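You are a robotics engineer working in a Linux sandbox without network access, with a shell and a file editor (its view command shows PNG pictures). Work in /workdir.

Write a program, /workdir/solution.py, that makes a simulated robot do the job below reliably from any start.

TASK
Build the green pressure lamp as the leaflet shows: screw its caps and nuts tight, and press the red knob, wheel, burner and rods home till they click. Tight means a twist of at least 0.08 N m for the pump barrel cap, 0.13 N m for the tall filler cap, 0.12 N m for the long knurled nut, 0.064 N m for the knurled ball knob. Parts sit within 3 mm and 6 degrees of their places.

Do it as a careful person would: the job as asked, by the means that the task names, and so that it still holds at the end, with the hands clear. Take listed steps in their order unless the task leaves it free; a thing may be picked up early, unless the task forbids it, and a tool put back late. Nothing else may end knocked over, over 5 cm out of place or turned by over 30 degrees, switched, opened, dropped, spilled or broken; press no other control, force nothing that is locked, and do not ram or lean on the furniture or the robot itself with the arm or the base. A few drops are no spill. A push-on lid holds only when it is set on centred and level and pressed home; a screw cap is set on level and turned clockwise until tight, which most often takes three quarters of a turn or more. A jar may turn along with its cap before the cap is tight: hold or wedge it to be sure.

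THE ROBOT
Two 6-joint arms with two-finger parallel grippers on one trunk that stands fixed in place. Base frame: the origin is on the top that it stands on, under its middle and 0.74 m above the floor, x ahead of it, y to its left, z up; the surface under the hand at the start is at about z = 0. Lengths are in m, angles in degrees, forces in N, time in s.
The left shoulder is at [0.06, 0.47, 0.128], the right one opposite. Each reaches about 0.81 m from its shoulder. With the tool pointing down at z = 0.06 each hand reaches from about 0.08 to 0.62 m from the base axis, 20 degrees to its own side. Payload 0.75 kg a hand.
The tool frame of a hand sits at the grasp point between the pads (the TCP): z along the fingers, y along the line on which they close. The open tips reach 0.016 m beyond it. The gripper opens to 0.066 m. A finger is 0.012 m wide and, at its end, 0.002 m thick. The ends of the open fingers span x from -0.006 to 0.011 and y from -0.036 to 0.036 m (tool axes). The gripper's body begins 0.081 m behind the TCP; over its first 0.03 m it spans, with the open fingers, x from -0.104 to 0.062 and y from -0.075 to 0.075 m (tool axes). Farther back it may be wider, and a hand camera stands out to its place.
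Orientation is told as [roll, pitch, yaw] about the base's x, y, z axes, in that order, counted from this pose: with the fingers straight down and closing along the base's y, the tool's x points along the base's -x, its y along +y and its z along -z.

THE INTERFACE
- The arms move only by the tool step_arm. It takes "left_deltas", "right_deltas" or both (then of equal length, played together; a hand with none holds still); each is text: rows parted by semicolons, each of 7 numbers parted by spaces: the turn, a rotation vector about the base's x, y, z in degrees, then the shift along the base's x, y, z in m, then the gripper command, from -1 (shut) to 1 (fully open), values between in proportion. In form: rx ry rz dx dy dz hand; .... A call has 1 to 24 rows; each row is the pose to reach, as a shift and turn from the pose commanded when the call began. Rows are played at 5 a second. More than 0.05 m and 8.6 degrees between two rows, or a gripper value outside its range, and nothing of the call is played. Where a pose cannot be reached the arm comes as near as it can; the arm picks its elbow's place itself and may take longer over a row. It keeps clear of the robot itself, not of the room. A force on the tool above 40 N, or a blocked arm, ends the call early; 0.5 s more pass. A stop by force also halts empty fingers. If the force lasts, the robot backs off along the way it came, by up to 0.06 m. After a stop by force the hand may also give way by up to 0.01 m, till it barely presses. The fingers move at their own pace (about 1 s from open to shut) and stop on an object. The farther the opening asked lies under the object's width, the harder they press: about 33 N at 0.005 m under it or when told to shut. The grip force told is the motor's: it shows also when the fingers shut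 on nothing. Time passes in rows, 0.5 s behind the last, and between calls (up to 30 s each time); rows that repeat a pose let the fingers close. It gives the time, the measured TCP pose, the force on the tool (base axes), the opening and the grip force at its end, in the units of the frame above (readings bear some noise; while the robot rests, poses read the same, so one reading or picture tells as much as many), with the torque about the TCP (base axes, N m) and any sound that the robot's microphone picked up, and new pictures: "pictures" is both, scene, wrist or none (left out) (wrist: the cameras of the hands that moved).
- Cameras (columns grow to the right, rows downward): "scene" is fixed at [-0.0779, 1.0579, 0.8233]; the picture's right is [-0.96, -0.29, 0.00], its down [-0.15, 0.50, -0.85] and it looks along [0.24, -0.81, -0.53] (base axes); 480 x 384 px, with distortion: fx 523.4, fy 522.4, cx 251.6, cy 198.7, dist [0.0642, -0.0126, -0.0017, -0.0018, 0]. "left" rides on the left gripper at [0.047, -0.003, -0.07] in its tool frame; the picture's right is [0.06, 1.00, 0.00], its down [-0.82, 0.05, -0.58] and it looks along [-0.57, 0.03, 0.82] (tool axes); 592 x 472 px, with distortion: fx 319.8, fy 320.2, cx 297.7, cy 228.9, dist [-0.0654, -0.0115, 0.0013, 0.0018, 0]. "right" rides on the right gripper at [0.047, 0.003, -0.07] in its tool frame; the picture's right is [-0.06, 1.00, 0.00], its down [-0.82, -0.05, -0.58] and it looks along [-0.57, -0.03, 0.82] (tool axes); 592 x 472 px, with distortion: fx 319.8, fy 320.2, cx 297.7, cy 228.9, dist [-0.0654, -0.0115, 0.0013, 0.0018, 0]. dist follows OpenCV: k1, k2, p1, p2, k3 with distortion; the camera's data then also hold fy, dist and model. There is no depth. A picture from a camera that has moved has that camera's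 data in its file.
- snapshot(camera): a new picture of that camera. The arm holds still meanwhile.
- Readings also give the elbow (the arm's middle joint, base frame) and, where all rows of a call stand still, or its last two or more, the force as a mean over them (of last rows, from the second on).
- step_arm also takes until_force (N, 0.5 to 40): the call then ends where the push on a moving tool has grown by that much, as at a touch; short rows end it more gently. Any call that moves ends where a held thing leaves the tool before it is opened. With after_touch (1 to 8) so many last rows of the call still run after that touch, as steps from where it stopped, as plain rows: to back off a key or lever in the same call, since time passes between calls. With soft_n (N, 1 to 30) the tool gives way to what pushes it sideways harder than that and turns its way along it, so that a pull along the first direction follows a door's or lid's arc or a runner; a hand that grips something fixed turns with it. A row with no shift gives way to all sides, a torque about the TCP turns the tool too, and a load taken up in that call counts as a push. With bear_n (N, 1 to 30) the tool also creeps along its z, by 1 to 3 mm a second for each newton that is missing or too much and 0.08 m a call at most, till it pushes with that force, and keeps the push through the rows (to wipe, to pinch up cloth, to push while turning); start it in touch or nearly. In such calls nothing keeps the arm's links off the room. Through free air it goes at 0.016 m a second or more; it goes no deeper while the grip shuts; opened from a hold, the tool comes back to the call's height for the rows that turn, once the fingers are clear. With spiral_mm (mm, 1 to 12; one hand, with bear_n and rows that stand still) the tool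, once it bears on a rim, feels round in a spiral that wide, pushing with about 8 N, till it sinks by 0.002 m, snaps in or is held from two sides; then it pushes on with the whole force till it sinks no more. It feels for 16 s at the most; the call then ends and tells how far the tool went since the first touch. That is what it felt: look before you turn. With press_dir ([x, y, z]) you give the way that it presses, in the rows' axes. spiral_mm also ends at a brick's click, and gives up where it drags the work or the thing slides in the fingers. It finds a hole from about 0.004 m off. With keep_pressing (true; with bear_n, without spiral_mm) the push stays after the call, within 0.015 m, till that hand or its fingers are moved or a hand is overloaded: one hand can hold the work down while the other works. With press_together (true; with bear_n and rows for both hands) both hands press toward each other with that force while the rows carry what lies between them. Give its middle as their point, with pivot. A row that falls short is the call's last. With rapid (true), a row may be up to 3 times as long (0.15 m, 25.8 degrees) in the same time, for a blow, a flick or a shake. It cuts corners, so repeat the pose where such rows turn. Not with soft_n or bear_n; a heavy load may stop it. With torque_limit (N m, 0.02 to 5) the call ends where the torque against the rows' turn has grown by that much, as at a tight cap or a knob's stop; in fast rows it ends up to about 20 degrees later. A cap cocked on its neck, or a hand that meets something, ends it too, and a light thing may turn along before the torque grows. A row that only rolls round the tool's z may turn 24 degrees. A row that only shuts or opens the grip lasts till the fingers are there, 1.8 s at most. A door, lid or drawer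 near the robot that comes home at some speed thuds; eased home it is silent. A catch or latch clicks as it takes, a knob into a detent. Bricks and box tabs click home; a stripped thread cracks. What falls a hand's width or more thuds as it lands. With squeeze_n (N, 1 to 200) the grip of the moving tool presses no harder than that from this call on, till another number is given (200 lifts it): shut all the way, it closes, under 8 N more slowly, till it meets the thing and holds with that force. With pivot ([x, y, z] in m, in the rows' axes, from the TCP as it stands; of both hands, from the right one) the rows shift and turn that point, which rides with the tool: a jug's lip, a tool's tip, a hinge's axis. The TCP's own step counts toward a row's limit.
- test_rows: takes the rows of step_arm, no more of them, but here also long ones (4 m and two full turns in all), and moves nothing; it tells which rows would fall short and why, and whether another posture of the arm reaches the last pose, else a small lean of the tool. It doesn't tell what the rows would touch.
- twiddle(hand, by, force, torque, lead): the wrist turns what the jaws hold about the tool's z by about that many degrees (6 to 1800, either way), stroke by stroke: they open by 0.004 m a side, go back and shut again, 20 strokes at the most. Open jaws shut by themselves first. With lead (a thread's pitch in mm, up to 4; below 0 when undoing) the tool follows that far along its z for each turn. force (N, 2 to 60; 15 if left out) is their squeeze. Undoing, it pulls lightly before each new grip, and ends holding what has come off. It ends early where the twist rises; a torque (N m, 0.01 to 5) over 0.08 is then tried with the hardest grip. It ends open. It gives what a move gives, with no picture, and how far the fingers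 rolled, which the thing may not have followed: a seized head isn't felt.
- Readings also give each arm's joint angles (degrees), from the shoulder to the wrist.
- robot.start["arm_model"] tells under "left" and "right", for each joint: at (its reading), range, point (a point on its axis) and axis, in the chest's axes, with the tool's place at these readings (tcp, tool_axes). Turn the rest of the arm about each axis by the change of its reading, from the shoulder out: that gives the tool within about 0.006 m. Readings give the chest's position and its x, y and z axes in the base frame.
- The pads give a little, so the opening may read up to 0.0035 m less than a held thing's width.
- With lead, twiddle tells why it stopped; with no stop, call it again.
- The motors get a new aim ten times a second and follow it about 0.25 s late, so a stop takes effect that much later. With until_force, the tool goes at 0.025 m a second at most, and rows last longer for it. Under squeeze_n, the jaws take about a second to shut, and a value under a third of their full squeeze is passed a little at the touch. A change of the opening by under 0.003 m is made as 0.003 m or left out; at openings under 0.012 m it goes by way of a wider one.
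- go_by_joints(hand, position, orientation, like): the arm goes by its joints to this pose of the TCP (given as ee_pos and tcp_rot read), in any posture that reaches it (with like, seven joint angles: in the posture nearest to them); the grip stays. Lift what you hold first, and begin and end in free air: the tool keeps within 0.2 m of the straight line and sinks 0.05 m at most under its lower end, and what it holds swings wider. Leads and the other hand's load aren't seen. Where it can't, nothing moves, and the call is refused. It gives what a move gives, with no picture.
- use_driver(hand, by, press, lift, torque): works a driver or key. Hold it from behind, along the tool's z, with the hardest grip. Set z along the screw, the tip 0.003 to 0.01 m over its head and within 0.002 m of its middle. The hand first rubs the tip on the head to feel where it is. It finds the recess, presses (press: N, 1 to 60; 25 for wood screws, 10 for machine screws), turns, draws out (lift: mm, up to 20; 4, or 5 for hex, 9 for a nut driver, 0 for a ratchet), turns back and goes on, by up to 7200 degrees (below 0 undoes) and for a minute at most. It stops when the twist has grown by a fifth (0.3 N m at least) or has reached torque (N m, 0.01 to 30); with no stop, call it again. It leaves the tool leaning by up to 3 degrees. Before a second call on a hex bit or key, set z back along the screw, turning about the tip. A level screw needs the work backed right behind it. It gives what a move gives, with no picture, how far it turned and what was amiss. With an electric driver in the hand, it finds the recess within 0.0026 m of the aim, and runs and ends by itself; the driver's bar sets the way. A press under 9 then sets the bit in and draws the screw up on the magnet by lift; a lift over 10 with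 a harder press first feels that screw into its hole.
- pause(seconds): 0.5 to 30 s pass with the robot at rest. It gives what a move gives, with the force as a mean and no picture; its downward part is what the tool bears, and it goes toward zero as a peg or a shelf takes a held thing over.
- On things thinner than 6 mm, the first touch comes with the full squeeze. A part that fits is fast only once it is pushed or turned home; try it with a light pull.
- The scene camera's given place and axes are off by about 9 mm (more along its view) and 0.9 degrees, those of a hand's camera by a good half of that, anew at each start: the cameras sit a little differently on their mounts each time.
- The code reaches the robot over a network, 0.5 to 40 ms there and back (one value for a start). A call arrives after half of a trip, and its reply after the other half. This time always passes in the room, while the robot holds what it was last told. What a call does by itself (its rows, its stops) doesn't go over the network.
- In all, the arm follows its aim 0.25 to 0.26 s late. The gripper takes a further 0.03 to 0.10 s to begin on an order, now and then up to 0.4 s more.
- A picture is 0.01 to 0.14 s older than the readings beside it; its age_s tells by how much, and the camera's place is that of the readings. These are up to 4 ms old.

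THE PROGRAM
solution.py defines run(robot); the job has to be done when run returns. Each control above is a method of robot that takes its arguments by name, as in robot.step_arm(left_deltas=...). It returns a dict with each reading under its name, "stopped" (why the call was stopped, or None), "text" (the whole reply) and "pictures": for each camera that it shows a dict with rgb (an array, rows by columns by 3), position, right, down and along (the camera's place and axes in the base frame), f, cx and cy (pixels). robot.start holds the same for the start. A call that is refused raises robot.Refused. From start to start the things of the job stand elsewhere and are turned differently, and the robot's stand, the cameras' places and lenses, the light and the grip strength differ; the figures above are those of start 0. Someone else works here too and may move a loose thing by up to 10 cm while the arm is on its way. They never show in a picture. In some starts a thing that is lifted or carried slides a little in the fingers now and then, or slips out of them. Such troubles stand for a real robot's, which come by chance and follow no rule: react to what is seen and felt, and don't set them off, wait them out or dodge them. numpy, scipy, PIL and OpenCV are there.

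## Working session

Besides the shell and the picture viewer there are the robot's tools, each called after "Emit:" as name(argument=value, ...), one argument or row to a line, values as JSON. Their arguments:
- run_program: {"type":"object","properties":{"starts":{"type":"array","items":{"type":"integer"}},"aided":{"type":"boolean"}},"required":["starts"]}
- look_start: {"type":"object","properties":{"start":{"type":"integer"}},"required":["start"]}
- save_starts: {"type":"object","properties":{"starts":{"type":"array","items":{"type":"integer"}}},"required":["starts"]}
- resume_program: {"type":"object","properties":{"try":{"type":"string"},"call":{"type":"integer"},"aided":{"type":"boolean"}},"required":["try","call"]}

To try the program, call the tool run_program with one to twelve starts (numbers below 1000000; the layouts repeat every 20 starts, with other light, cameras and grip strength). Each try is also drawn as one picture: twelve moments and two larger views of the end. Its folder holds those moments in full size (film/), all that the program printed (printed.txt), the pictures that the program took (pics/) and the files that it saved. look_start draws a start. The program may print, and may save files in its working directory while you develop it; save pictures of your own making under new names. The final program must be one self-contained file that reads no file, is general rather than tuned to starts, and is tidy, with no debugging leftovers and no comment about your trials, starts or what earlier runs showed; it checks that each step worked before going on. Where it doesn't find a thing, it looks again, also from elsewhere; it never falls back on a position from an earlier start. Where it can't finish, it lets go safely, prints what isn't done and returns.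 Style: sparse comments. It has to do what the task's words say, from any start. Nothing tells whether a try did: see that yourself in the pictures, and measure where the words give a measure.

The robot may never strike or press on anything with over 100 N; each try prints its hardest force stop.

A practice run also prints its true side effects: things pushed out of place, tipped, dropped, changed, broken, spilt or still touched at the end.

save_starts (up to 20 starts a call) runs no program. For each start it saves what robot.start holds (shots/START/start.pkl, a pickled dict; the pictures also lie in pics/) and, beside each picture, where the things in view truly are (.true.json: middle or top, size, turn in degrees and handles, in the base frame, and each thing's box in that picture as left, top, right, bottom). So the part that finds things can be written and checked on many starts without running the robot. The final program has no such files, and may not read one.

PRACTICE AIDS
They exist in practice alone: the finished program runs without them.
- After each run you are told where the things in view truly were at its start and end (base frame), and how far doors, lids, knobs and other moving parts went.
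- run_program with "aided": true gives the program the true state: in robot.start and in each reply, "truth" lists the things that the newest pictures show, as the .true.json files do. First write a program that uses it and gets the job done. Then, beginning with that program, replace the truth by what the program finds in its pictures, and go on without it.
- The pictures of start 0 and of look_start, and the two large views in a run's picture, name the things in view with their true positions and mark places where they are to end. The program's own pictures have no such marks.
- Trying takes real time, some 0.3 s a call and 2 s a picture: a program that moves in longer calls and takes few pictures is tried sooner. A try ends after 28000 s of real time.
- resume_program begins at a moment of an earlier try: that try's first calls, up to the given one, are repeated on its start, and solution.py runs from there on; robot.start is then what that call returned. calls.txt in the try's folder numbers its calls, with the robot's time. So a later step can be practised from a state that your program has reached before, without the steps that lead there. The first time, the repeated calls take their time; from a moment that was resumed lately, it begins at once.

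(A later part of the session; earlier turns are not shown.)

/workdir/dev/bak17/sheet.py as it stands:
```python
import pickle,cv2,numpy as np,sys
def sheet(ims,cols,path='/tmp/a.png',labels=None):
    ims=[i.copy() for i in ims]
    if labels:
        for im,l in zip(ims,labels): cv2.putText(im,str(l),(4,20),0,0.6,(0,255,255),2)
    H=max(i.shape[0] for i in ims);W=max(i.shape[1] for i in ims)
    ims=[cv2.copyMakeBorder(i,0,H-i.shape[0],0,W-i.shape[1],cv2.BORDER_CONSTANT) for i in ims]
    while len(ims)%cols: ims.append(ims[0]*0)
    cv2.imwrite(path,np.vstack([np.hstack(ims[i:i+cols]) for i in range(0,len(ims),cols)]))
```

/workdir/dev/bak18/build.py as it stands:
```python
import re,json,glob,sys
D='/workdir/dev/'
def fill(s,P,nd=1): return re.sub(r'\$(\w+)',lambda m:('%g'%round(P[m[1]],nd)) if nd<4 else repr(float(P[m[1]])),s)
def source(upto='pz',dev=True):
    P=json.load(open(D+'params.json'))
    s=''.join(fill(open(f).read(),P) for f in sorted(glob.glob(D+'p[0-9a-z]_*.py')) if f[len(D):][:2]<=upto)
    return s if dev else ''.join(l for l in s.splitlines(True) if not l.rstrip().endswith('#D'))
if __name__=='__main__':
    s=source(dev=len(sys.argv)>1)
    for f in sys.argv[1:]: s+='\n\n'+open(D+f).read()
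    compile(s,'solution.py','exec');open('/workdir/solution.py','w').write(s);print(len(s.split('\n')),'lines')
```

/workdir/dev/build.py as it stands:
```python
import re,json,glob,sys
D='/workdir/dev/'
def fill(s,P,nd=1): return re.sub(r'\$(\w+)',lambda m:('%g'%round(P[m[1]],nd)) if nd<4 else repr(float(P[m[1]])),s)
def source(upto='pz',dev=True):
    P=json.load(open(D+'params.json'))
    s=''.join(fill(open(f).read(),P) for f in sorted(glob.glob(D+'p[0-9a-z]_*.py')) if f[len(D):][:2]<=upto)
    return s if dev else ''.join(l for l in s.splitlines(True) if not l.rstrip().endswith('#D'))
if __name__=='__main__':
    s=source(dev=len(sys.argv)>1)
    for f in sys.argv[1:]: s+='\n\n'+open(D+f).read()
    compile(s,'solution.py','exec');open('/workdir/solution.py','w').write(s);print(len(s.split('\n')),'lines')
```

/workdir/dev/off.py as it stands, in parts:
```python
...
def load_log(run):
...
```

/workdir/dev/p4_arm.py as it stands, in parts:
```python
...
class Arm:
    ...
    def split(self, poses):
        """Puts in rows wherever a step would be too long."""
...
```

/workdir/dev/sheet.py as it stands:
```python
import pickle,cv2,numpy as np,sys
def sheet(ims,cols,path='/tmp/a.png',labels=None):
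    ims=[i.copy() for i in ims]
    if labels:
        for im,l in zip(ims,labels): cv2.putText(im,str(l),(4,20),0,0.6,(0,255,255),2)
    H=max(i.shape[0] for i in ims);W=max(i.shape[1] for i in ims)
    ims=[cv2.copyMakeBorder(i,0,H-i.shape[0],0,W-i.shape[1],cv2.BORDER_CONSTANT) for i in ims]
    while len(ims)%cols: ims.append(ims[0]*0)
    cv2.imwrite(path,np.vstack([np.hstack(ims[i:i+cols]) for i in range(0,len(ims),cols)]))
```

```bash
cd /workdir/dev; cat > /tmp/v.py <<'E'
import sys
from off import *
for run,side,a,b in (('018_start86',None,2293,2312),):
    d,calls,fits=load_log(run)
    for n in range(a,b):
        name,k,r=calls[n]
        if name!='step_arm': continue
        side='left' if 'left_deltas' in k else 'right'
        print(n,'%.1f'%r['clock'],side,{x:y for x,y in k.items() if 'deltas' not in x},'op %.1f'%(r[side+'_opening']*1000),'gf',r[side+'_grip_force'],'M',r[side+'_moment'],r[side+'_tcp_rot'],np.array(r[side+'_joint angles'])[[0,1,3,4,5,6]])
E
OMP_NUM_THREADS=1 PYTHONPATH=$PYTHONPATH:. python /tmp/v.py; ls /workdir/runs | grep 017; for s in 86 91 94 97 98 99 101 102; do echo $s; R=018 /tmp/seg $s ball | grep -E "hold|stroke" | grep -oE "hold.*|borne [0-9.]+" | sed 's/borne //' | tr '\n' ' ' | cut -c1-900; echo; done
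```

```text
2293 2343.2 right {'squeeze_n': 12} op 24.8 gf 10.0 M [-0.09, 0.21, 0.03] [-12.0, -26.7, 81.4] [ 55.6  15.2  60.5   0.2  75.2 -22.9]
2294 2343.9 right {} op 24.8 gf 9.8 M [0.16, -0.11, 0.07] [-11.5, -26.9, 80.3] [ 55.7  15.2  60.5   0.2  75.3 -21.9]
2295 2345.2 right {} op 24.5 gf 9.6 M [0.04, -0.09, 0.05] [-10.7, -27.2, 78.4] [ 55.7  15.2  60.4   0.2  75.3 -20.2]
2296 2345.9 right {} op 24.5 gf 9.5 M [-0.08, 0.02, 0.0] [-10.1, -27.4, 77.1] [ 55.7  15.2  60.4   0.1  75.3 -19. ]
2297 2346.7 right {} op 24.4 gf 10.0 M [-0.06, 0.01, 0.05] [-9.4, -27.6, 75.6] [ 55.6  15.2  60.4   0.1  75.3 -17.6]
2298 2347.9 right {} op 24.4 gf 9.6 M [0.12, -0.06, 0.05] [-8.5, -27.9, 73.5] [ 55.7  15.2  60.4   0.1  75.3 -15.8]
2299 2351.3 right {'torque_limit': 0.08, 'squeeze_n': 6} op 24.3 gf 6.3 M [-0.1, 0.01, 0.05] [11.5, -26.7, 31.4] [55.6 15.2 60.5  0.1 75.5 21.4]
2300 2352.5 right {} op 31.2 gf 0.1 M [-0.09, 0.1, 0.02] [11.9, -26.8, 30.8] [55.6 15.2 60.5  0.1 75.1 21.9]
2303 2354.3 right {} op 31.2 gf 0.1 M [0.08, -0.1, -0.02] [-11.7, -26.7, 80.9] [ 55.6  15.2  60.5   0.2  75.3 -22.5]
2304 2355.6 right {'squeeze_n': 12} op 24.5 gf 9.7 M [0.18, -0.09, -0.04] [-12.1, -26.5, 81.3] [ 55.7  15.2  60.5   0.   75.3 -22.8]
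2305 2356.4 right {} op 24.5 gf 9.9 M [0.11, -0.13, 0.05] [-11.6, -26.8, 80.6] [ 55.6  15.2  60.5   0.1  75.3 -22.2]
2306 2357.6 right {} op 24.3 gf 9.4 M [-0.25, 0.11, 0.04] [-10.7, -27.2, 78.4] [ 55.6  15.2  60.5   0.1  75.2 -20.2]
2307 2358.6 right {} op 24.1 gf 10.0 M [0.15, -0.1, 0.09] [-10.0, -27.4, 76.9] [ 55.6  15.2  60.5   0.2  75.2 -18.9]
2308 2359.3 right {} op 24.1 gf 10.1 M [0.07, -0.1, 0.09] [-9.4, -27.6, 75.6] [ 55.6  15.2  60.5   0.2  75.3 -17.7]
2309 2360.3 right {} op 24.0 gf 9.6 M [0.13, -0.08, 0.08] [-8.6, -27.8, 73.8] [ 55.6  15.3  60.5   0.1  75.3 -16.1]
2310 2362.4 right {'torque_limit': 0.08, 'squeeze_n': 6} op 24.6 gf 7.0 M [0.06, -0.19, 0.0] [11.4, -26.7, 31.5] [55.6 15.3 60.5  0.  75.5 21.3]
2311 2363.8 right {} op 30.6 gf 0.1 M [-0.12, 0.04, -0.01] [11.4, -26.7, 31.5] [55.6 15.3 60.5  0.  75.5 21.4]
017_start65
017_start67
017_start68
017_start70
017_start71
017_start72
017_start73
017_start74
017_start75
017_start77
017_start82
017_start83
86
hold left cost 14.5 lean 40 turn 195 angle 30 [-60.56  20.01  57.29   2.36  61.68 -15.04] hold right cost 11.1 lean 24 turn 202 angle 45 [ 54.9   17.4   55.73   1.74  80.2  -23.84] 0.00 0.00 0.00 0.00 0.00 0.00 0.00 0.00 0.00 0.00 0.00 0.00 0.00 0.00 0.00 0.00 0.00 0.00 0.00 0.00 0.00 0.00 0.00 0.00 0.00 0.00 0.00 0.00 0.00 0.00 0.00 0.00 0.00 0.00 0.00 0.00 0.00 0.00 0.00 0.00 0.00 0.00 0.00 0.00 0.00 0.00 0.00 0.00 0.00 0.01 0.01 0.00 0.00 0.02 0.00 0.01 0.02 0.02 0.04 0.02 0.01 0.05 0.01 0.03 0.02 0.00 0.03 0.02 0.01 0.02 0.00 0.01 0.00 0.00 0.02 0.00 0.00 0.01 0.01 0.02 hold left cost 15.4 lean 40 turn 195 angle 30 [-60.61  19.36  59.47   2.52  60.07 -15.17] hold right cost 12.0 lean 24 turn 202 angle 45 [ 55.07  17.12  57.32   1.58  78.89 -23.79] 0.04 0.00 0.03 0.01 0.00 0.00 0.02 0.00 0.04 0.02 0.05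 0.00 0.01 0.03 0.02 0.05 0.04 0.01 0.03 0.01 0.03 0.02 0.02 0.01 0.01 0.00 0.01 0.0

91
hold left cost 13.4 lean 36 turn 195 angle 30 [-65.27  17.41  59.31   1.29  67.31 -17.42] hold right cost 9.5 lean 20 turn 202 angle 45 [ 60.4   14.44  58.99   2.67  82.79 -27.84] 0.00 0.00 0.00 0.00 0.00 0.00 0.00 0.00 0.00 0.00 0.00 0.00 0.00 0.00 0.00 0.00 0.00 0.00 0.00 0.00 0.00 0.00 0.00 0.00 0.00 0.00 0.00 0.00 0.00 0.00 0.00 0.00 0.00 0.00 0.00 0.00 0.00 0.00 0.00 0.01 0.00 0.01 0.00 0.02 0.00 0.00 0.01 0.01 0.00 0.01 0.02 0.04 0.02 0.03 0.04 0.03 0.05 0.02 0.03 0.06 0.05 0.03 0.05 0.03 0.03 0.04 0.00 0.06 0.05 0.03 0.05 0.04 0.05 0.04 0.04 0.05 0.02 0.02 0.03 0.05 hold left cost 14.1 lean 36 turn 195 angle 30 [-65.15  17.15  60.79   0.78  66.47 -17.09] hold right cost 10.0 lean 16 turn 202 angle 45 [ 60.29  17.89  54.05   3.28  88.29 -28.04] 0.05 0.08 0.04 0.10 0.05 0.07 0.09 0.05 0.08 0.07 0.09 0.12 0.05 0.09 0.05 0.07 0.06 0.04 0.07 0.05 0.06 0.07 0.04 0.05 0.06 0.05 0.06 0.07

94
hold left cost inf lean 0 turn 0 angle 0 [nan nan nan nan nan nan] hold right cost 8.9 lean 16 turn 202 angle 45 [ 53.31  16.07  55.68  -0.03  90.09 -22.87] 0.00 0.00 0.00 0.00 0.00 0.00 0.00 0.00 0.00 0.00 0.00 0.00 0.00 0.00 0.00 0.00 0.00 0.00 0.00 0.00 0.00 0.00 0.00 0.00 0.00 0.00 0.00 0.00 0.00 0.00 0.00 0.00 0.00 0.00 0.00 0.00 0.00 0.00 0.00 0.00 0.00 0.02 0.01 0.01 0.02 0.02 0.00 0.00 0.05 0.11 0.09 0.08 0.08 0.09 0.07 0.08 0.11 0.09 0.05 0.08 0.10 0.10 0.07 0.11 0.06 0.09 0.09 0.08 0.08 0.10 0.09 0.08 0.10 0.08 0.09 0.08 0.09 0.09 0.10 0.06 hold left cost inf lean 0 turn 0 angle 0 [nan nan nan nan nan nan] hold right cost 10.3 lean 20 turn 202 angle 45 [ 53.24  14.99  58.61   0.25  87.63 -23.01] 0.05 0.01 0.04 0.02 0.05 0.02 0.08 0.02 0.02 0.03 0.02 0.04 0.03 0.02 0.00 0.03 0.02 0.03 0.02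 0.07 0.02 0.04 0.03 0.00 0.05 0.02 0.00 0.04 0.03 0.02 0.05 0.08 0.00 0.03 0.03 0.04 0.00 

97
hold left cost 13.6 lean 36 turn 195 angle 30 [-65.07  18.35  57.92   3.65  70.3  -15.56] hold right cost 9.8 lean 20 turn 202 angle 45 [ 61.11  15.69  57.21  -0.21  84.26 -20.85] 0.00 0.00 0.00 0.00 0.00 0.00 0.00 0.00 0.00 0.00 0.00 0.00 0.00 0.00 0.00 0.00 0.00 0.00 0.00 0.00 0.00 0.00 0.00 0.00 0.00 0.00 0.00 0.00 0.00 0.00 0.00 0.00 0.00 0.00 0.00 0.00 0.00 0.00 0.00 0.00 0.01 0.01 0.00 0.00 0.00 0.00 0.00 0.01 0.00 0.00 0.05 0.09 0.07 0.07 0.08 0.06 0.06 0.07 0.06 0.06 0.09 0.07 0.11 0.10 0.11 0.10 0.09 0.09 0.06 0.11 0.04 0.07 0.08 0.06 0.08 0.07 0.09 0.06 0.08 0.09 hold left cost 14.6 lean 32 turn 195 angle 30 [-63.72  20.47  54.98   0.13  73.58 -14.29] hold right cost 11.3 lean 20 turn 202 angle 45 [ 60.82  18.4   53.57   0.16  88.3  -20.91] 0.06 0.05 0.09 0.05 0.08 0.10 0.12 0.02 0.10 0.09 0.03 0.09 0.08 0.04 0.04 0.07 0.10 0.01 0.03 0.02 0.04 0.04 0.08 0.02 0.09 0.09 0.00 0.08

98
hold left cost 13.2 lean 36 turn 195 angle 30 [-61.72  16.66  59.65  -4.52  70.3  -14.16] hold right cost 10.5 lean 24 turn 202 angle 45 [ 60.74  13.89  60.7   -1.38  81.75 -27.4 ] 0.00 0.00 0.00 0.00 0.00 0.00 0.00 0.00 0.00 0.00 0.00 0.00 0.00 0.00 0.00 0.00 0.00 0.00 0.00 0.00 0.00 0.00 0.00 0.00 0.00 0.00 0.00 0.00 0.00 0.00 0.00 0.00 0.00 0.00 0.00 0.00 0.00 0.00 0.00 0.00 0.00 0.00 0.00 0.00 0.01 0.00 0.00 0.00 0.00 0.00 0.00 0.00 0.00 0.04 0.11 0.07 0.08 0.08 0.06 0.07 0.04 0.05 0.03 0.05 0.05 0.05 0.07 0.05 0.05 0.05 0.06 0.05 0.06 0.04 0.07 0.07 0.07 0.09 0.10 0.07 hold left cost 13.8 lean 36 turn 195 angle 30 [-61.33  15.53  62.78  -5.44  67.65 -13.71] hold right cost 11.2 lean 20 turn 202 angle 45 [ 60.9   18.34  53.95  -1.71  88.86 -27.22] 0.02 0.08 0.01 0.03 0.07 0.06 0.02 0.00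 0.03 0.04 0.06 0.04 0.05 0.04 0.08 0.05 0.05 0.06 0.05 0.02 0.03 0.01 0.04 0.05 0.08 0.03 0.06 0.0

99
hold left cost 13.3 lean 36 turn 195 angle 30 [-63.84  16.81  59.69  -0.17  67.93 -16.63] hold right cost 9.8 lean 20 turn 202 angle 45 [ 59.32  15.7   57.08   2.12  86.15 -24.84] 0.00 0.00 0.00 0.00 0.00 0.00 0.00 0.00 0.00 0.00 0.00 0.00 0.00 0.00 0.00 0.00 0.00 0.00 0.00 0.00 0.00 0.00 0.00 0.00 0.00 0.00 0.00 0.00 0.00 0.00 0.00 0.00 0.00 0.00 0.00 0.00 0.00 0.00 0.00 0.00 0.00 0.00 0.00 0.00 0.00 0.01 0.00 0.00 0.00 0.00 0.01 0.01 0.00 0.04 0.06 0.05 0.03 0.04 0.05 0.05 0.07 0.08 0.08 0.05 0.07 0.07 0.04 0.09 0.07 0.08 0.07 0.07 0.09 0.10 0.08 0.06 0.09 0.07 0.08 0.09 hold left cost 14.3 lean 36 turn 195 angle 30 [-62.62  16.2   61.76  -3.47  66.64 -15.31] hold right cost 11.1 lean 24 turn 202 angle 45 [ 58.62  13.74  61.82   4.09  81.27 -25.79] 0.05 0.10 0.06 0.05 0.05 0.06 0.02 0.03 0.06 0.08 0.06 0.08 0.10 0.06 0.06 0.09 0.09 0.08 0.08 0.09 0.08 0.07 0.09 0.08 0.09 0.07 0.07 0.07

101
hold left cost 14.7 lean 40 turn 195 angle 30 [-60.67  18.65  60.17   2.44  60.35 -17.88] hold right cost 12.4 lean 28 turn 195 angle 30 [ 55.28  16.76  57.58   2.14  78.36 -14.94] 0.00 0.00 0.00 0.00 0.00 0.00 0.00 0.00 0.00 0.00 0.00 0.00 0.00 0.00 0.00 0.00 0.00 0.00 0.00 0.00 0.00 0.00 0.00 0.00 0.00 0.00 0.00 0.00 0.00 0.00 0.00 0.00 0.00 0.00 0.00 0.00 0.00 0.00 0.00 0.00 0.00 0.00 0.00 0.00 0.00 0.00 0.00 0.00 0.00 0.00 0.00 0.00 0.00 0.00 0.00 0.00 0.00 0.00 0.00 0.00 0.00 0.00 0.00 0.00 0.00 0.00 0.00 0.00 0.00 0.00 0.00 0.00 0.00 0.00 0.00 0.00 0.05 0.02 0.00 0.01 0.04 0.00 0.03 0.01 0.01 0.01 0.04 0.00 0.02 0.00 0.02 0.00 0.03 0.01 0.01 0.00 0.00 0.05 0.06 0.07 0.10 0.07 0.06 0.08 0.06 0.08 0.08 0.07 0.08 0.07 0.09 0.07 0.10 0.11 0.06 0.04 0.10 0.08 0.08 0.09 hold left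 cost 16.4 lean 40 turn 195 angle 30 [-61.3   19.76  58.69   4.02  62.63 -18.64] hold right cost 12.6 lean 24 

102
hold left cost 14.4 lean 40 turn 195 angle 30 [-59.65  20.14  57.14   2.31  64.82 -18.4 ] hold right cost 11.7 lean 28 turn 195 angle 30 [ 55.89  16.83  58.09   0.88  75.55 -13.82] 0.00 0.00 0.00 0.00 0.00 0.00 0.00 0.00 0.00 0.00 0.00 0.00 0.00 0.00 0.00 0.00 0.00 0.00 0.00 0.00 0.00 0.00 0.00 0.00 0.00 0.00 0.00 0.00 0.00 0.00 0.00 0.00 0.00 0.00 0.00 0.00 0.00 0.00 0.00 0.00 0.00 0.00 0.00 0.00 0.00 0.00 0.00 0.00 0.00 0.00 0.00 0.00 0.00 0.00 0.00 0.00 0.00 0.00 0.00 0.00 0.00 0.00 0.00 0.00 0.00 0.00 0.00 0.00 0.00 0.00 0.00 0.00 0.00 0.00 0.00 0.00 0.00 0.00 0.02 0.01 0.00 0.00 0.02 0.00 0.00 0.03 0.01 0.00 0.00 0.00 0.00 0.00 0.00 0.02 0.00 0.03 0.09 0.08 0.10 0.02 0.12 0.06 0.05 0.10 0.05 0.05 0.04 0.06 0.09 0.01 0.03 0.07 0.06 0.01 0.03 0.10 0.08 0.01 0.05 0.02 hold left cost 15.4 lean 40 turn 195 angle 30 [-58.4   19.13  60.53  -1.61  61.11 -16.83] hold right cost 12.8 lean 28 
```

```bash
cd /workdir/dev; cat /tmp/tr.py; python /tmp/tr.py 018_start86 2200 2420 ball fount | cut -c1-200 | head -50
```

```text
import sys
sys.path.insert(0,'/workdir/dev')
from off import *
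run,a,b,*keys=sys.argv[1:]
d,calls,fits=load_log(run)
last={}
for n in range(int(a),int(b)+1):
    for x in calls[n][2].get('truth') or []:
        if any(k in x['name'] for k in keys) and calls[n][0]=='snapshot':
            s=(x['centre'],x.get('yaw'),x.get('tilt'))
            if last.get(x['name'])!=s: print(n,x['name'],*s)
            last[x['name']]=s
```

```bash
cd /workdir/dev; cat > /tmp/v.py <<'E'
import sys
from off import *
d,calls,fits=load_log('018_start86')
names={}
for n in range(1500,len(calls)):
    t=calls[n][2].get('truth') if isinstance(calls[n][2],dict) else None
    for x in t or []:
        names.setdefault(x['name'],[]).append((n,x))
print({k:len(v) for k,v in names.items()})
for k,v in names.items():
    if 'ball' in k:
        for n,x in v[::8]: print(n,x)
E
OMP_NUM_THREADS=1 PYTHONPATH=$PYTHONPATH:. python /tmp/v.py | cut -c1-260 | head -50; ls /workdir/runs/018_start86 | head -30
```

```text
{'leather-cupped plunger': 1535, 'fuel strainer': 1535, 'perforated collar': 1535, 'burner plate': 1535, 'brass heat baffle': 1515, 'straight generator': 1535, 'clean glass globe': 1535, 'frame top ring': 1535, 'green enamel hood': 1535, 'pump barrel cap': 153
calls.txt
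ck_1143.6.pkl
ck_1288.8.pkl
ck_1393.2.pkl
ck_1446.1.pkl
ck_1493.9.pkl
ck_1539.3.pkl
ck_1623.1.pkl
ck_1685.8.pkl
ck_1753.4.pkl
ck_271.8.pkl
ck_342.8.pkl
ck_393.4.pkl
ck_43.6.pkl
ck_482.5.pkl
ck_659.0.pkl
ck_777.4.pkl
ck_828.3.pkl
ck_869.3.pkl
ck_917.5.pkl
ck_99.7.pkl
film
film.png
log.pkl
out.txt
pics
printed.txt
solution.py
```

```bash
cd /workdir/dev; cat > /tmp/v.py <<'E'
import sys
from off import *
d,calls,fits=load_log('018_start86')
t=calls[2300][2]['truth']
print([x['name'] for x in t])
print(t[-1]); print(t[3])
E
OMP_NUM_THREADS=1 PYTHONPATH=$PYTHONPATH:. python /tmp/v.py | cut -c1-1200; cat /workdir/runs/018_start86/printed.txt | tail -30 | cut -c1-400
```

```text
['leather-cupped plunger', 'fuel strainer', 'perforated collar', 'burner plate', 'brass heat baffle', 'straight generator', 'clean glass globe', 'frame top ring', 'green enamel hood', 'pump barrel cap', 'red pump knob', 'tall filler cap', 'black valve handwheel', 'long knurled nut', 'twin-mantle burner', 'frame rod']
{'name': 'frame rod', 'centre': [0.326, 0.016, 0.172], 'size': [0.01, 0.01, 0.094], 'yaw': -24.0, 'tilt': 0, 'foot_top_z': [0.125, 0.219]}
{'name': 'burner plate', 'centre': [0.359, -0.033, 0.128], 'size': [0.134, 0.134, 0.013], 'yaw': -101.0, 'tilt': 0, 'foot_top_z': [0.122, 0.135]}
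collar: the collar is not where it was
ball: the ball is not tight
```

```bash
cd /workdir/dev; grep -c -i crack /workdir/runs/018_start*/out.txt; python /tmp/tr.py 018_start86 1700 3030 twin-mantle "burner plate" hood | cut -c1-200 | head -30; grep -h heard /workdir/runs/018_start86/out.txt | tail -5 | cut -c1-200
```

```text
/workdir/runs/018_start101/out.txt:0
/workdir/runs/018_start102/out.txt:0
/workdir/runs/018_start103/out.txt:0
/workdir/runs/018_start84/out.txt:0
/workdir/runs/018_start86/out.txt:0
/workdir/runs/018_start89/out.txt:0
/workdir/runs/018_start91/out.txt:0
/workdir/runs/018_start93/out.txt:0
/workdir/runs/018_start94/out.txt:0
/workdir/runs/018_start97/out.txt:0
/workdir/runs/018_start98/out.txt:0
/workdir/runs/018_start99/out.txt:0
1713 burner plate [0.359, -0.034, 0.128] -101.0 0
1713 green enamel hood [0.47, -0.355, 0.039] -90.0 0
1713 twin-mantle burner [0.347, -0.031, 0.204] -102.0 0
1752 green enamel hood [0.471, -0.357, 0.074] -90.0 1
1756 green enamel hood [0.361, -0.034, 0.323] -114.0 1
1760 green enamel hood [0.36, -0.034, 0.318] -115.0 1
1765 green enamel hood [0.36, -0.035, 0.314] -114.0 0
1780 green enamel hood [0.361, -0.033, 0.272] -114.0 0
1786 green enamel hood [0.361, -0.035, 0.267] -114.0 0
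1801 green enamel hood [0.361, -0.033, 0.244] -113.0 0
1806 green enamel hood [0.36, -0.034, 0.244] -113.0 0
2115 green enamel hood [0.36, -0.034, 0.244] -114.0 0
2165 green enamel hood [0.361, -0.034, 0.244] -114.0 0
2188 twin-mantle burner [0.347, -0.03, 0.204] -102.0 0
2199 burner plate [0.359, -0.033, 0.128] -101.0 0
2199 green enamel hood [0.361, -0.033, 0.244] -114.0 0
2334 burner plate [0.36, -0.033, 0.128] -101.0 0
2346 burner plate [0.359, -0.033, 0.128] -101.0 0
2379 burner plate [0.359, -0.034, 0.128] -101.0 0
2379 green enamel hood [0.361, -0.034, 0.244] -114.0 0
2379 twin-mantle burner [0.347, -0.03, 0.204] -103.0 0
2392 burner plate [0.359, -0.034, 0.128] -102.0 0
2392 twin-mantle burner [0.347, -0.031, 0.204] -103.0 0
2427 green enamel hood [0.36, -0.034, 0.244] -114.0 0
2440 green enamel hood [0.361, -0.034, 0.244] -114.0 0
2452 green enamel hood [0.361, -0.034, 0.244] -115.0 0
2464 green enamel hood [0.36, -0.034, 0.244] -115.0 0
2476 twin-mantle burner [0.347, -0.03, 0.204] -103.0 0
2630 twin-mantle burner [0.346, -0.03, 0.204] -103.0 0
2642 twin-mantle burner [0.347, -0.03, 0.204] -103.0 0
1275/1285    >> step_arm None heard: snap
1391/1390    >> step_arm None heard: snap
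1447/1443    >> step_arm None heard: snap
1504/1491    >> step_arm None heard: snap
1560/1536    >> step_arm None heard: snap
```

```bash
cd /workdir/dev; cat > /tmp/v.py <<'E'
import re,sys,numpy as np,subprocess
for s in (86,91,94,97,98,99,101,102):
    L=subprocess.run(f'R=018 /tmp/seg {s} ball',shell=True,capture_output=True,text=True).stdout.split('\n')
    rows=[];cur=None
    for l in L:
        if 'gripped' in l: cur=dict(p=[],end=None,z=None,back=None); rows.append(cur)
        m=re.search(r'turn (True|False) ([-\d.]+) ([-\d.]+) \[(.*?)\].*twist ([-\d.]+) lag ([-\d.]+)',l)
        if m and cur is not None:
            a=float(m[2]);t=float(m[5]);lag=float(m[6])
            if a==0: cur['back']=(t,lag)
            elif a<12: cur['p'].append((t,lag)); cur['hz']=float(m[4].split()[2])
            else: cur['end']=(t,lag)
        m=re.search(r'stroke \w+ borne [\d.]+ \(([-\d.]+) ([-\d.]+) ([-\d.]+)',l)
        if m and cur is not None: cur['z']=float(m[3])
    rows=[r for r in rows if r['z']]
    print(s,len(rows))
    for k in range(0,len(rows),12):
        R=rows[k:k+12]
        P=[r['p'][:5] for r in R if len(r['p'])>=5]
        print('  ',k,'z %.1f'%np.mean([r['z'] for r in R]),'end',np.mean([r['end'] for r in R if r['end']] or [[0,0]],0).round(3),'back',np.mean([r['back'] for r in R if r['back']] or [[0,0]],0).round(3),'probe',np.mean(P,0)[:,0].round(2) if P else '', 'hand-ball %.1f'%np.mean([r['hz']-r['z']-12.3 for r in R if 'hz' in r] or [0]))
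E
python /tmp/v.py 2>&1 | head -100
```

```text
86 119
   0 z 264.8 end [0.032 0.521] back [-0.056 -0.474] probe  hand-ball 0.0
   12 z 263.6 end [0.032 0.555] back [-0.063 -0.488] probe  hand-ball 0.0
   24 z 262.4 end [0.041 0.581] back [-0.052 -0.454] probe  hand-ball 0.0
   36 z 261.2 end [0.031 0.589] back [-0.049 -0.461] probe [ 0.01 -0.03  0.01 -0.04 -0.06] hand-ball 16.4
   48 z 260.0 end [0.024 0.639] back [-0.063 -0.481] probe [-0.02 -0.01 -0.01 -0.    0.  ] hand-ball 16.2
   60 z 259.7 end [0.048 0.903] back [-0.064 -0.337] probe [ 0.01 -0.02 -0.   -0.01  0.01] hand-ball 15.2
   72 z 259.6 end [0.037 0.768] back [-0.074 -0.358] probe [-0.01 -0.02 -0.02 -0.   -0.01] hand-ball 15.9
   84 z 259.6 end [0.025 0.642] back [-0.064 -0.489] probe [-0.01  0.01 -0.01  0.01  0.02] hand-ball 16.6
   96 z 259.6 end [0.04  0.801] back [-0.067 -0.484] probe [ 0.01 -0.    0.02 -0.01  0.  ] hand-ball 16.5
   108 z 259.6 end [0.047 0.774] back [-0.052 -0.47 ] probe [ 0.01 -0.02 -0.01 -0.01 -0.03] hand-ball 15.4
91 124
   0 z 264.7 end [0.024 0.418] back [-0.047 -0.413] probe  hand-ball 0.0
   12 z 263.3 end [0.027 0.376] back [-0.051 -0.468] probe  hand-ball 0.0
   24 z 261.9 end [0.003 0.377] back [-0.059 -0.378] probe  hand-ball 0.0
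   36 z 260.4 end [0.026 0.55 ] back [-0.053 -0.481] probe [-0.01 -0.02 -0.   -0.01 -0.  ] hand-ball 16.5
   48 z 259.5 end [0.05  0.722] back [-0.052 -0.337] probe [ 0.02  0.01  0.01  0.   -0.  ] hand-ball 15.7
   60 z 259.5 end [0.057 0.585] back [-0.055 -0.458] probe [0.03 0.02 0.03 0.01 0.03] hand-ball 15.4
   72 z 259.5 end [0.055 0.491] back [-0.058 -0.555] probe [0.02 0.04 0.03 0.03 0.02] hand-ball 16.3
   84 z 259.5 end [0.067 0.723] back [-0.055 -0.413] probe [0.05 0.02 0.03 0.05 0.07] hand-ball 15.4
   96 z 259.6 end [0.065 0.713] back [-0.066 -0.407] probe [0.05 0.04 0.05 0.02 0.05] hand-ball 15.3
   108 z 259.6 end [0.02  0.655] back [-0.066 -0.279] probe [0.06 0.05 0.04 0.02 0.04] hand-ball 14.9
   120 z 259.6 end [0.002 0.615] back [-0.057 -0.235] probe [ 0.06  0.04  0.02  0.04 -0.01] hand-ball 15.1
94 118
   0 z 264.9 end [0.    0.478] back [-0.053 -0.563] probe  hand-ball 0.0
   12 z 263.5 end [0.012 0.505] back [-0.078 -0.501] probe  hand-ball 0.0
   24 z 261.9 end [0.007 0.467] back [-0.051 -0.582] probe  hand-ball 0.0
   36 z 260.4 end [0.001 0.437] back [-0.056 -0.604] probe [-0.02 -0.03 -0.01 -0.    0.01] hand-ball 15.5
   48 z 259.6 end [-0.005  0.775] back [-0.06  -0.359] probe [0.05 0.05 0.06 0.07 0.08] hand-ball 15.6
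   60 z 259.6 end [0.03 0.88] back [-0.057 -0.24 ] probe [0.02 0.04 0.06 0.07 0.08] hand-ball 16.1
   72 z 259.5 end [0.016 0.67 ] back [-0.054 -0.275] probe [-0.01  0.01  0.04  0.06  0.06] hand-ball 15.8
   84 z 259.6 end [0.003 0.388] back [-0.066 -0.577] probe [-0.01 -0.01  0.01  0.01  0.04] hand-ball 16.0
   96 z 259.6 end [0.01  0.327] back [-0.068 -0.799] probe [-0.03 -0.02 -0.02  0.02  0.03] hand-ball 15.2
   108 z 259.5 end [0.02 0.16] back [-0.07  -1.121] probe [-0.02 -0.05 -0.02  0.02  0.03] hand-ball 15.2
97 120
   0 z 264.8 end [0.039 0.492] back [-0.063 -0.593] probe  hand-ball 0.0
   12 z 263.4 end [0.02  0.501] back [-0.068 -0.612] probe  hand-ball 0.0
   24 z 262.0 end [0.025 0.574] back [-0.057 -0.471] probe  hand-ball 0.0
   36 z 260.6 end [0.029 0.481] back [-0.059 -0.479] probe [-0.02 -0.02 -0.02 -0.02 -0.  ] hand-ball 15.6
   48 z 259.6 end [0.081 0.698] back [-0.065 -0.541] probe [0.04 0.04 0.04 0.04 0.04] hand-ball 15.8
   60 z 259.6 end [0.07 0.88] back [-0.067 -0.418] probe [0.06 0.05 0.05 0.09 0.08] hand-ball 15.4
   72 z 259.5 end [0.035 0.598] back [-0.058 -0.467] probe [0.05 0.05 0.04 0.05 0.06] hand-ball 15.6
   84 z 259.5 end [0.036 0.624] back [-0.055 -0.435] probe [-0.02  0.    0.01  0.04  0.07] hand-ball 15.2
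   96 z 259.5 end [0.031 0.649] back [-0.058 -0.423] probe [-0.01 -0.02  0.01  0.02  0.05] hand-ball 14.9
   108 z 259.5 end [0.029 0.599] back [-0.068 -0.349] probe [-0.01 -0.04  0.01  0.03  0.06] hand-ball 15.3
98 120
   0 z 264.9 end [0.025 0.567] back [-0.067 -0.458] probe  hand-ball 0.0
   12 z 263.6 end [0.02  0.518] back [-0.061 -0.395] probe  hand-ball 0.0
   24 z 262.3 end [0.008 0.507] back [-0.054 -0.441] probe  hand-ball 0.0
   36 z 261.0 end [0.027 0.499] back [-0.061 -0.433] probe [-0.03 -0.02 -0.01 -0.03 -0.02] hand-ball 15.8
   48 z 259.7 end [0.027 0.541] back [-0.054 -0.501] probe [0.   0.01 0.02 0.01 0.04] hand-ball 15.9
   60 z 259.6 end [0.045 0.326] back [-0.048 -0.637] probe [0.   0.03 0.05 0.03 0.05] hand-ball 15.3
   72 z 259.6 end [0.006 0.421] back [-0.062 -0.488] probe [ 0.01 -0.    0.03  0.05  0.05] hand-ball 15.1
   84 z 259.5 end [0.023 0.517] back [-0.048 -0.346] probe [-0.01  0.02  0.01  0.04  0.04] hand-ball 15.5
   96 z 259.7 end [0.015 0.508] back [-0.054 -0.488] probe [-0.    0.01  0.01  0.04  0.05] hand-ball 15.2
   108 z 259.7 end [-0.003  0.414] back [-0.054 -0.389] probe [0.01 0.01 0.02 0.05 0.06] hand-ball 15.3
99 133
   0 z 264.8 end [0.022 0.568] back [-0.058 -0.418] probe  hand-ball 0.0
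   12 z 263.5 end [0.023 0.579] back [-0.046 -0.475] probe  hand-ball 0.0
   24 z 262.1 end [0.023 0.622] back [-0.063 -0.439] probe  hand-ball 0.0
   36 z 260.8 end [0.025 0.589] back [-0.051 -0.402] probe [-0.02 -0.01 -0.02 -0.01 -0.02] hand-ball 16.5
   48 z 259.7 end [0.05  0.792] back [-0.058 -0.384] probe [ 0.01  0.02  0.02 -0.   -0.  ] hand-ball 15.5
   60 z 259.6 end [0.078 0.692] back [-0.055 -0.468] probe [0.05 0.07 0.06 0.06 0.05] hand-ball 15.5
   72 z 259.6 end [0.058 0.552] back [-0.062 -0.451] probe [0.06 0.06 0.05 0.06 0.06] hand-ball 15.3
   84 z 259.6 end [0.06  0.955] back [-0.063 -0.304] probe [0.05 0.06 0.04 0.04 0.04] hand-ball 16.2
   96 z 259.6 end [0.1  1.22] back [-0.057 -0.072] probe [0.02 0.05 0.08 0.08 0.04] hand-ball 16.2
   108 z 259.7 end [0.075 1.175] back [-0.049  0.235] probe [0.02 0.04 0.06 0.06 0.06] hand-ball 15.8
   120 z 259.7 end [0.071 1.214] back [-0.052  0.325] probe [-0.01  0.05  0.06  0.07  0.07] hand-ball 16.0
   132 z 259.7 end [0.07 1.23] back [-0.07  0.41] probe [-0.02 -0.01  0.04  0.08  0.05] hand-ball 16.1
101 147
   0 z 265.3 end [0.017 0.595] back [-0.065 -0.464] probe  hand-ball 0.0
   12 z 264.6 end [0.032 0.549] back [-0.056 -0.481] probe  hand-ball 0.0
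   24 z 263.8 end [0.038 0.638] back [-0.05  -0.482] probe  hand-ball 0.0
   36 z 263.0 end [0.023 0.533] back [-0.049 -0.37 ] probe  hand-ball 0.0
   48 z 262.2 end [0.018 0.521] back [-0.066 -0.389] probe  hand-ball 0.0
   60 z 261.5 end [0.02  0.518] back [-0.044 -0.421] probe  hand-ball 0.0
   72 z 260.7 end [0.025 0.473] back [-0.059 -0.474] probe [-0.01 -0.01 -0.02  0.01  0.02] hand-ball 15.9
   84 z 259.9 end [0.018 0.362] back [-0.039 -0.568] probe [-0.02 -0.02 -0.    0.    0.  ] hand-ball 15.9
   96 z 259.5 end [0.017 0.37 ] back [-0.064 -0.629] probe [0.04 0.05 0.04 0.06 0.05] hand-ball 15.6
   108 z 259.5 end [0.033 0.403] back [-0.058 -0.407] probe [0.03 0.05 0.05 0.07 0.08] hand-ball 15.1
   120 z 259.5 end [0.028 0.603] back [-0.051 -0.393] probe [-0.05 -0.04 -0.05 -0.05 -0.01] hand-ball 15.8
   132 z 259.5 end [0.04  0.902] back [-0.047 -0.081] probe [-0.04 -0.05 -0.05 -0.05 -0.03] hand-ball 15.3
   144 z 259.5 end [0.027 1.043] back [-0.057  0.007] probe [-0.03 -0.05 -0.03 -0.05 -0.07] hand-ball 15.9
102 166
   0 z 265.3 end [0.033 0.563] back [-0.05  -0.422] probe  hand-ball 0.0
   12 z 264.6 end [0.027 0.525] back [-0.047 -0.438] probe  hand-ball 0.0
   24 z 263.9 end [0.013 0.498] back [-0.06  -0.507] probe  hand-ball 0.0
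   36 z 263.1 end [0.02  0.463] back [-0.053 -0.398] probe  hand-ball 0.0
   48 z 262.4 end [0.024 0.518] back [-0.044 -0.454] probe  hand-ball 0.0
   60 z 261.6 end [0.019 0.46 ] back [-0.058 -0.372] probe  hand-ball 0.0
   72 z 260.8 end [0.022 0.515] back [-0.05  -0.471] probe [-0.02 -0.01 -0.   -0.01 -0.  ] hand-ball 16.1
   84 z 260.1 end [0.022 0.446] back [-0.062 -0.583] probe [-0.01 -0.01 -0.01 -0.02 -0.  ] hand-ball 15.6
   96 z 259.7 end [0.057 0.696] back [-0.048 -0.657] probe [-0.    0.02  0.03  0.05  0.07] hand-ball 16.0
   108 z 259.7 end [0.066 0.694] back [-0.068 -0.614] probe [-0.01 -0.01  0.02  0.03  0.05] hand-ball 15.9
   120 z 259.8 end [0.082 0.914] back [-0.06  -0.354] probe [-0.   -0.01 -0.01  0.02  0.04] hand-ball 16.0
   132 z 259.7 end [0.084 1.106] back [-0.062  0.008] probe [-0.01 -0.01 -0.    0.01  0.04] hand-ball 15.4
   144 z 259.8 end [0.075 1.377] back [-0.039  0.228] probe [-0.02 -0.01 -0.02 -0.    0.03] hand-ball 15.8
   156 z 259.8 end [0.093 1.551] back [-0.04   0.342] probe [-0.   -0.   -0.03 -0.    0.01] hand-ball 15.4
```

```bash
cd /workdir; for s in 86 91 94 97 101; do for st in "pump cap" "filler cap" nut; do echo "$s $st: $(R=018 /tmp/seg $s "$st" | grep -E "turn |gripped|stroke" | sed -E 's/.*gripped.*/|/; s/.*turn (True|False) ([-0-9.]+) .*twist ([-0-9.]+).*/\2:\3/; s/.*stroke (\w+) borne ([0-9.]+).*tank \(.* ([-0-9.]+)\).*/[\2 \3]/' | tr '\n' ' ' | rev | cut -c1-420 | rev)"; done; done
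```

```text
86 pump cap: 
86 filler cap: 
86 nut: 
91 pump cap: 
91 filler cap: 
91 nut: 
94 pump cap: 
94 filler cap: 
94 nut: 
97 pump cap: 
97 filler cap: 
97 nut: 
101 pump cap: 
101 filler cap: 
101 nut: bash: rev: command not found
bash: rev: command not found
bash: rev: command not found
bash: rev: command not found
bash: rev: command not found
bash: rev: command not found
bash: rev: command not found
bash: rev: command not found
bash: rev: command not found
bash: rev: command not found
bash: rev: command not found
bash: rev: command not found
bash: rev: command not found
bash: rev: command not found
bash: rev: command not found
bash: rev: command not found
bash: rev: command not found
bash: rev: command not found
bash: rev: command not found
bash: rev: command not found
bash: rev: command not found
bash: rev: command not found
bash: rev: command not found
bash: rev: command not found
bash: rev: command not found
bash: rev: command not found
bash: rev: command not found
bash: rev: command not found
bash: rev: command not found
bash: rev: command not found
```

```bash
cd /workdir; cat > /tmp/tw.sh <<'E'
#!/bin/bash
/tmp/seg $1 "$2" | grep -E "turn |gripped|stroke" | sed -E 's/.*gripped.*/|/; s/.*turn (True|False) ([-0-9]+)\.[0-9] .*twist (-?)0\.([0-9]+).*/\2:\3\4/; s/.*stroke (\w+) borne ([0-9.]+).*tank \(.* ([-0-9.]+)\).*/[\2 \3]/' | tr '\n' ' ' | tail -c ${3:-330}
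E
chmod +x /tmp/tw.sh; for s in 86 91 94 97 101; do for st in "pump cap" "filler cap" nut; do echo "$s $st: $(R=018 /tmp/tw.sh $s "$st")"; done; done
```

```text
86 pump cap: 0 lean 0 turn 210 angle 180 [ 50.93  26.39  75.89   2.42  76.36 -31.99] | 180:01 [0.01 0.091] 0:-07 | 180:01 [0.00 0.09] 0:-05 | 180:-03 [0.00 0.09] 0:-07 | 180:00 [0.00 0.089] 0:-02 | 180:-02 [0.00 0.088] 0:-06 | 64:-04 128:01 180:01 [0.01 0.087] 0:-03 | 40:-18 41:11 42:10 44:08 45:14 47:09 48:10 50:13 51:10 53:28 [0.19 0.087] 
86 filler cap: ght cost 8.9 lean 12 turn 210 angle 45 [ 57.97  41.51  49.35   2.55  77.37 -31.72] | 180:-01 [0.00 0.096] 0:-05 | 180:-00 [0.00 0.095] 0:-05 | 180:02 [0.01 0.094] 0:-07 | 180:-04 [0.00 0.094] 0:-04 | 64:02 128:02 180:-03 [0.02 0.093] 0:-06 | 64:-02 128:-05 180:-01 [0.00 0.092] 0:-05 | 14:-13 15:13 17:11 18:19 20:27 [0.23 0.092] 
86 nut: e 180 [ 57.83  30.87  57.35   2.09  87.89 -24.32] | 180:-01 [0.00 0.147] 0:-04 | 180:-02 [0.00 0.146] 0:-06 | 180:-03 [0.00 0.145] 0:-07 | 180:-07 [0.00 0.145] 0:-11 | 180:01 [0.01 0.144] 0:-07 | 180:-02 [0.00 0.143] 0:-09 | 180:-02 [0.00 0.143] 0:-05 | 64:02 128:02 175:-13 176:11 178:16 179:16 181:18 182:19 184:24 [0.21 0.142] 
91 pump cap: turn 232 angle 180 [ 56.86  20.16  85.99   1.49  70.33 -57.56] | 180:-00 [0.00 0.091] 0:-05 | 180:-01 [0.00 0.09] 0:-07 | 180:-01 [0.00 0.089] 0:-03 | 180:-03 [0.00 0.089] 0:-07 | 64:02 128:-00 180:01 [0.01 0.088] 0:-04 | 64:-01 128:00 180:07 181:13 182:12 184:12 185:08 [0.13 0.087] 0:-08 | 1:12 3:14 4:07 6:10 7:25 [0.18 0.087] 
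91 filler cap: ht cost 5.4 lean 4 turn 255 angle 158 [ 63.05  42.45  47.09   1.59  85.68 -79.65] | 180:01 [0.00 0.096] 0:-08 | 180:-01 [0.00 0.095] 0:-01 | 180:-05 [0.00 0.094] 0:-06 | 180:-01 [0.00 0.094] 0:-07 | 64:-05 128:-01 180:-03 [0.00 0.093] 0:-05 | 64:02 128:-02 180:-05 [0.01 0.092] 0:-04 | 27:-17 28:14 29:16 31:21 32:24 [0.23 0.092] 
91 nut: [0.00 0.145] 0:-04 | 180:-01 [0.00 0.145] 0:-05 | 180:-06 [0.00 0.144] 0:-08 | 180:-00 [0.00 0.144] 0:-06 | 64:-05 128:04 180:06 [0.05 0.143] 0:-05 | 64:-01 128:-05 180:-00 [0.00 0.142] 0:-11 | 55:-17 56:11 57:12 59:13 60:17 62:10 63:18 65:13 66:16 68:17 69:17 [0.17 0.142] 0:-07 | 0:13 2:17 3:22 5:18 6:18 8:22 9:20 [0.21 0.142] 
94 pump cap: ght cost 2.2 lean 0 turn 330 angle 165 [  49.65   19.86   86.92   -3.47   72.93 -147.79] | 165:00 [0.00 0.091] 0:-00 | 165:-03 [0.00 0.09] 0:-06 | 165:-06 [0.00 0.09] 0:-05 | 165:00 [0.00 0.089] 0:-05 | 165:04 [0.02 0.088] 0:-06 | 64:03 128:01 165:-02 [0.02 0.087] 0:-10 | 64:-02 108:-22 110:-01 111:10 113:20 114:24 [0.22 0.087] 
94 filler cap: 6.97   0.71  82.14 -83.06] | 157:-03 [0.00 0.097] 0:-05 | 157:01 [0.01 0.096] 0:-06 | 157:-05 [0.00 0.101] 0:-06 | 157:03 [0.01 0.095] 0:-03 | 157:-03 [0.00 0.094] 0:-10 | 157:-02 [0.00 0.094] 0:-11 | 157:-01 [0.00 0.093] 0:-07 | 64:-00 128:-01 157:-02 [0.00 0.093] 0:-06 | 64:-00 128:00 148:-28 149:08 151:20 152:27 [0.23 0.092] 
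94 nut: -20 39:06 40:05 42:07 43:12 45:08 46:07 48:11 49:12 51:10 52:14 54:09 55:07 57:16 58:13 60:15 61:14 63:18 64:18 66:13 67:15 69:14 [0.18 0.142] 0:-04 | 1:-00 2:-03 4:-05 5:-07 7:-09 11:-21 12:01 14:15 15:15 17:15 18:22 20:19 21:19 23:19 24:20 26:19 [0.20 0.142] 0:-06 | 1:10 2:16 4:16 5:10 7:11 8:10 10:05 11:08 13:04 [0.16 0.142] 
97 pump cap: ight cost 2.2 lean 0 turn 338 angle 180 [  58.65   21.07   84.86   -3.99   72.24 -153.91] | 180:01 [0.00 0.091] 0:-09 | 180:-01 [0.00 0.09] 0:-07 | 180:03 [0.01 0.089] 0:-04 | 180:01 [0.01 0.089] 0:-03 | 180:01 [0.00 0.088] 0:02 | 64:-00 128:-00 180:03 [0.02 0.087] 0:-04 | 13:-16 14:07 16:11 17:12 19:09 20:09 22:24 [0.17 0.087] 
97 filler cap: ngle 158 [ 63.05  41.77  48.47  -1.75  85.38 -72.59] | 180:-03 [0.00 0.096] 0:-05 | 180:-03 [0.00 0.095] 0:-04 | 180:-03 [0.00 0.094] 0:-05 | 180:-01 [0.00 0.094] 0:-07 | 180:-05 [0.00 0.093] 0:-07 | 64:-01 128:-01 180:-01 [0.00 0.093] 0:-10 | 64:01 128:06 180:-01 [0.03 0.092] 0:-07 | 44:-15 45:07 46:16 48:26 49:25 [0.25 0.092] 
97 nut: 19   60.42   -1.85   88.16 -132.78] | 180:-04 [0.00 0.147] 0:-03 | 180:02 [0.01 0.146] 0:-06 | 180:-05 [0.00 0.145] 0:-02 | 180:-03 [0.00 0.145] 0:-06 | 180:-05 [0.00 0.144] 0:-04 | 180:-01 [0.00 0.144] 0:-06 | 180:-01 [0.00 0.143] 0:-06 | 180:01 [0.01 0.142] 0:-05 | 17:-18 18:11 19:13 21:18 22:17 24:16 25:21 27:22 [0.21 0.142] 
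101 pump cap: rn 210 angle 180 [ 51.85  27.68  74.19  -0.06  78.94 -28.41] | 180:00 [0.00 0.091] 0:-05 | 180:-02 [0.00 0.09] 0:-06 | 180:-02 [0.00 0.089] 0:-07 | 180:01 [0.00 0.089] 0:-02 | 180:-03 [0.00 0.088] 0:-05 | 64:01 128:-06 180:09 181:08 182:10 184:12 185:14 [0.13 0.087] 0:-05 | 1:05 3:13 4:10 6:16 7:11 9:16 10:11 12:24 [0.17 0.087] 
101 filler cap:  cost 9.2 lean 16 turn 202 angle 38 [ 57.97  38.61  55.64   1.91  70.88 -22.01] | 180:-07 [0.00 0.096] 0:-02 | 180:-05 [0.00 0.095] 0:-09 | 180:-04 [0.00 0.094] 0:-04 | 180:-02 [0.00 0.094] 0:-10 | 64:-05 128:-02 180:-02 [0.00 0.093] 0:-09 | 64:-00 128:-02 180:00 [0.00 0.094] 0:-08 | 64:-02 87:-24 88:17 89:24 91:22 [0.23 0.092] 
101 nut: 180:-03 [0.00 0.144] 0:-05 | 180:-03 [0.00 0.143] 0:-07 | 64:-01 128:-00 180:05 [0.02 0.142] 0:-05 | 22:-15 23:10 25:11 26:11 28:16 29:14 31:13 32:15 34:14 35:16 37:15 38:16 [0.16 0.142] 0:-07 | 0:11 2:15 3:10 5:15 6:19 8:14 9:17 11:19 12:20 [0.19 0.142] 0:-04 | 1:06 2:01 4:16 5:19 7:16 8:18 10:19 11:20 13:21 14:22 [0.21 0.142] 
```

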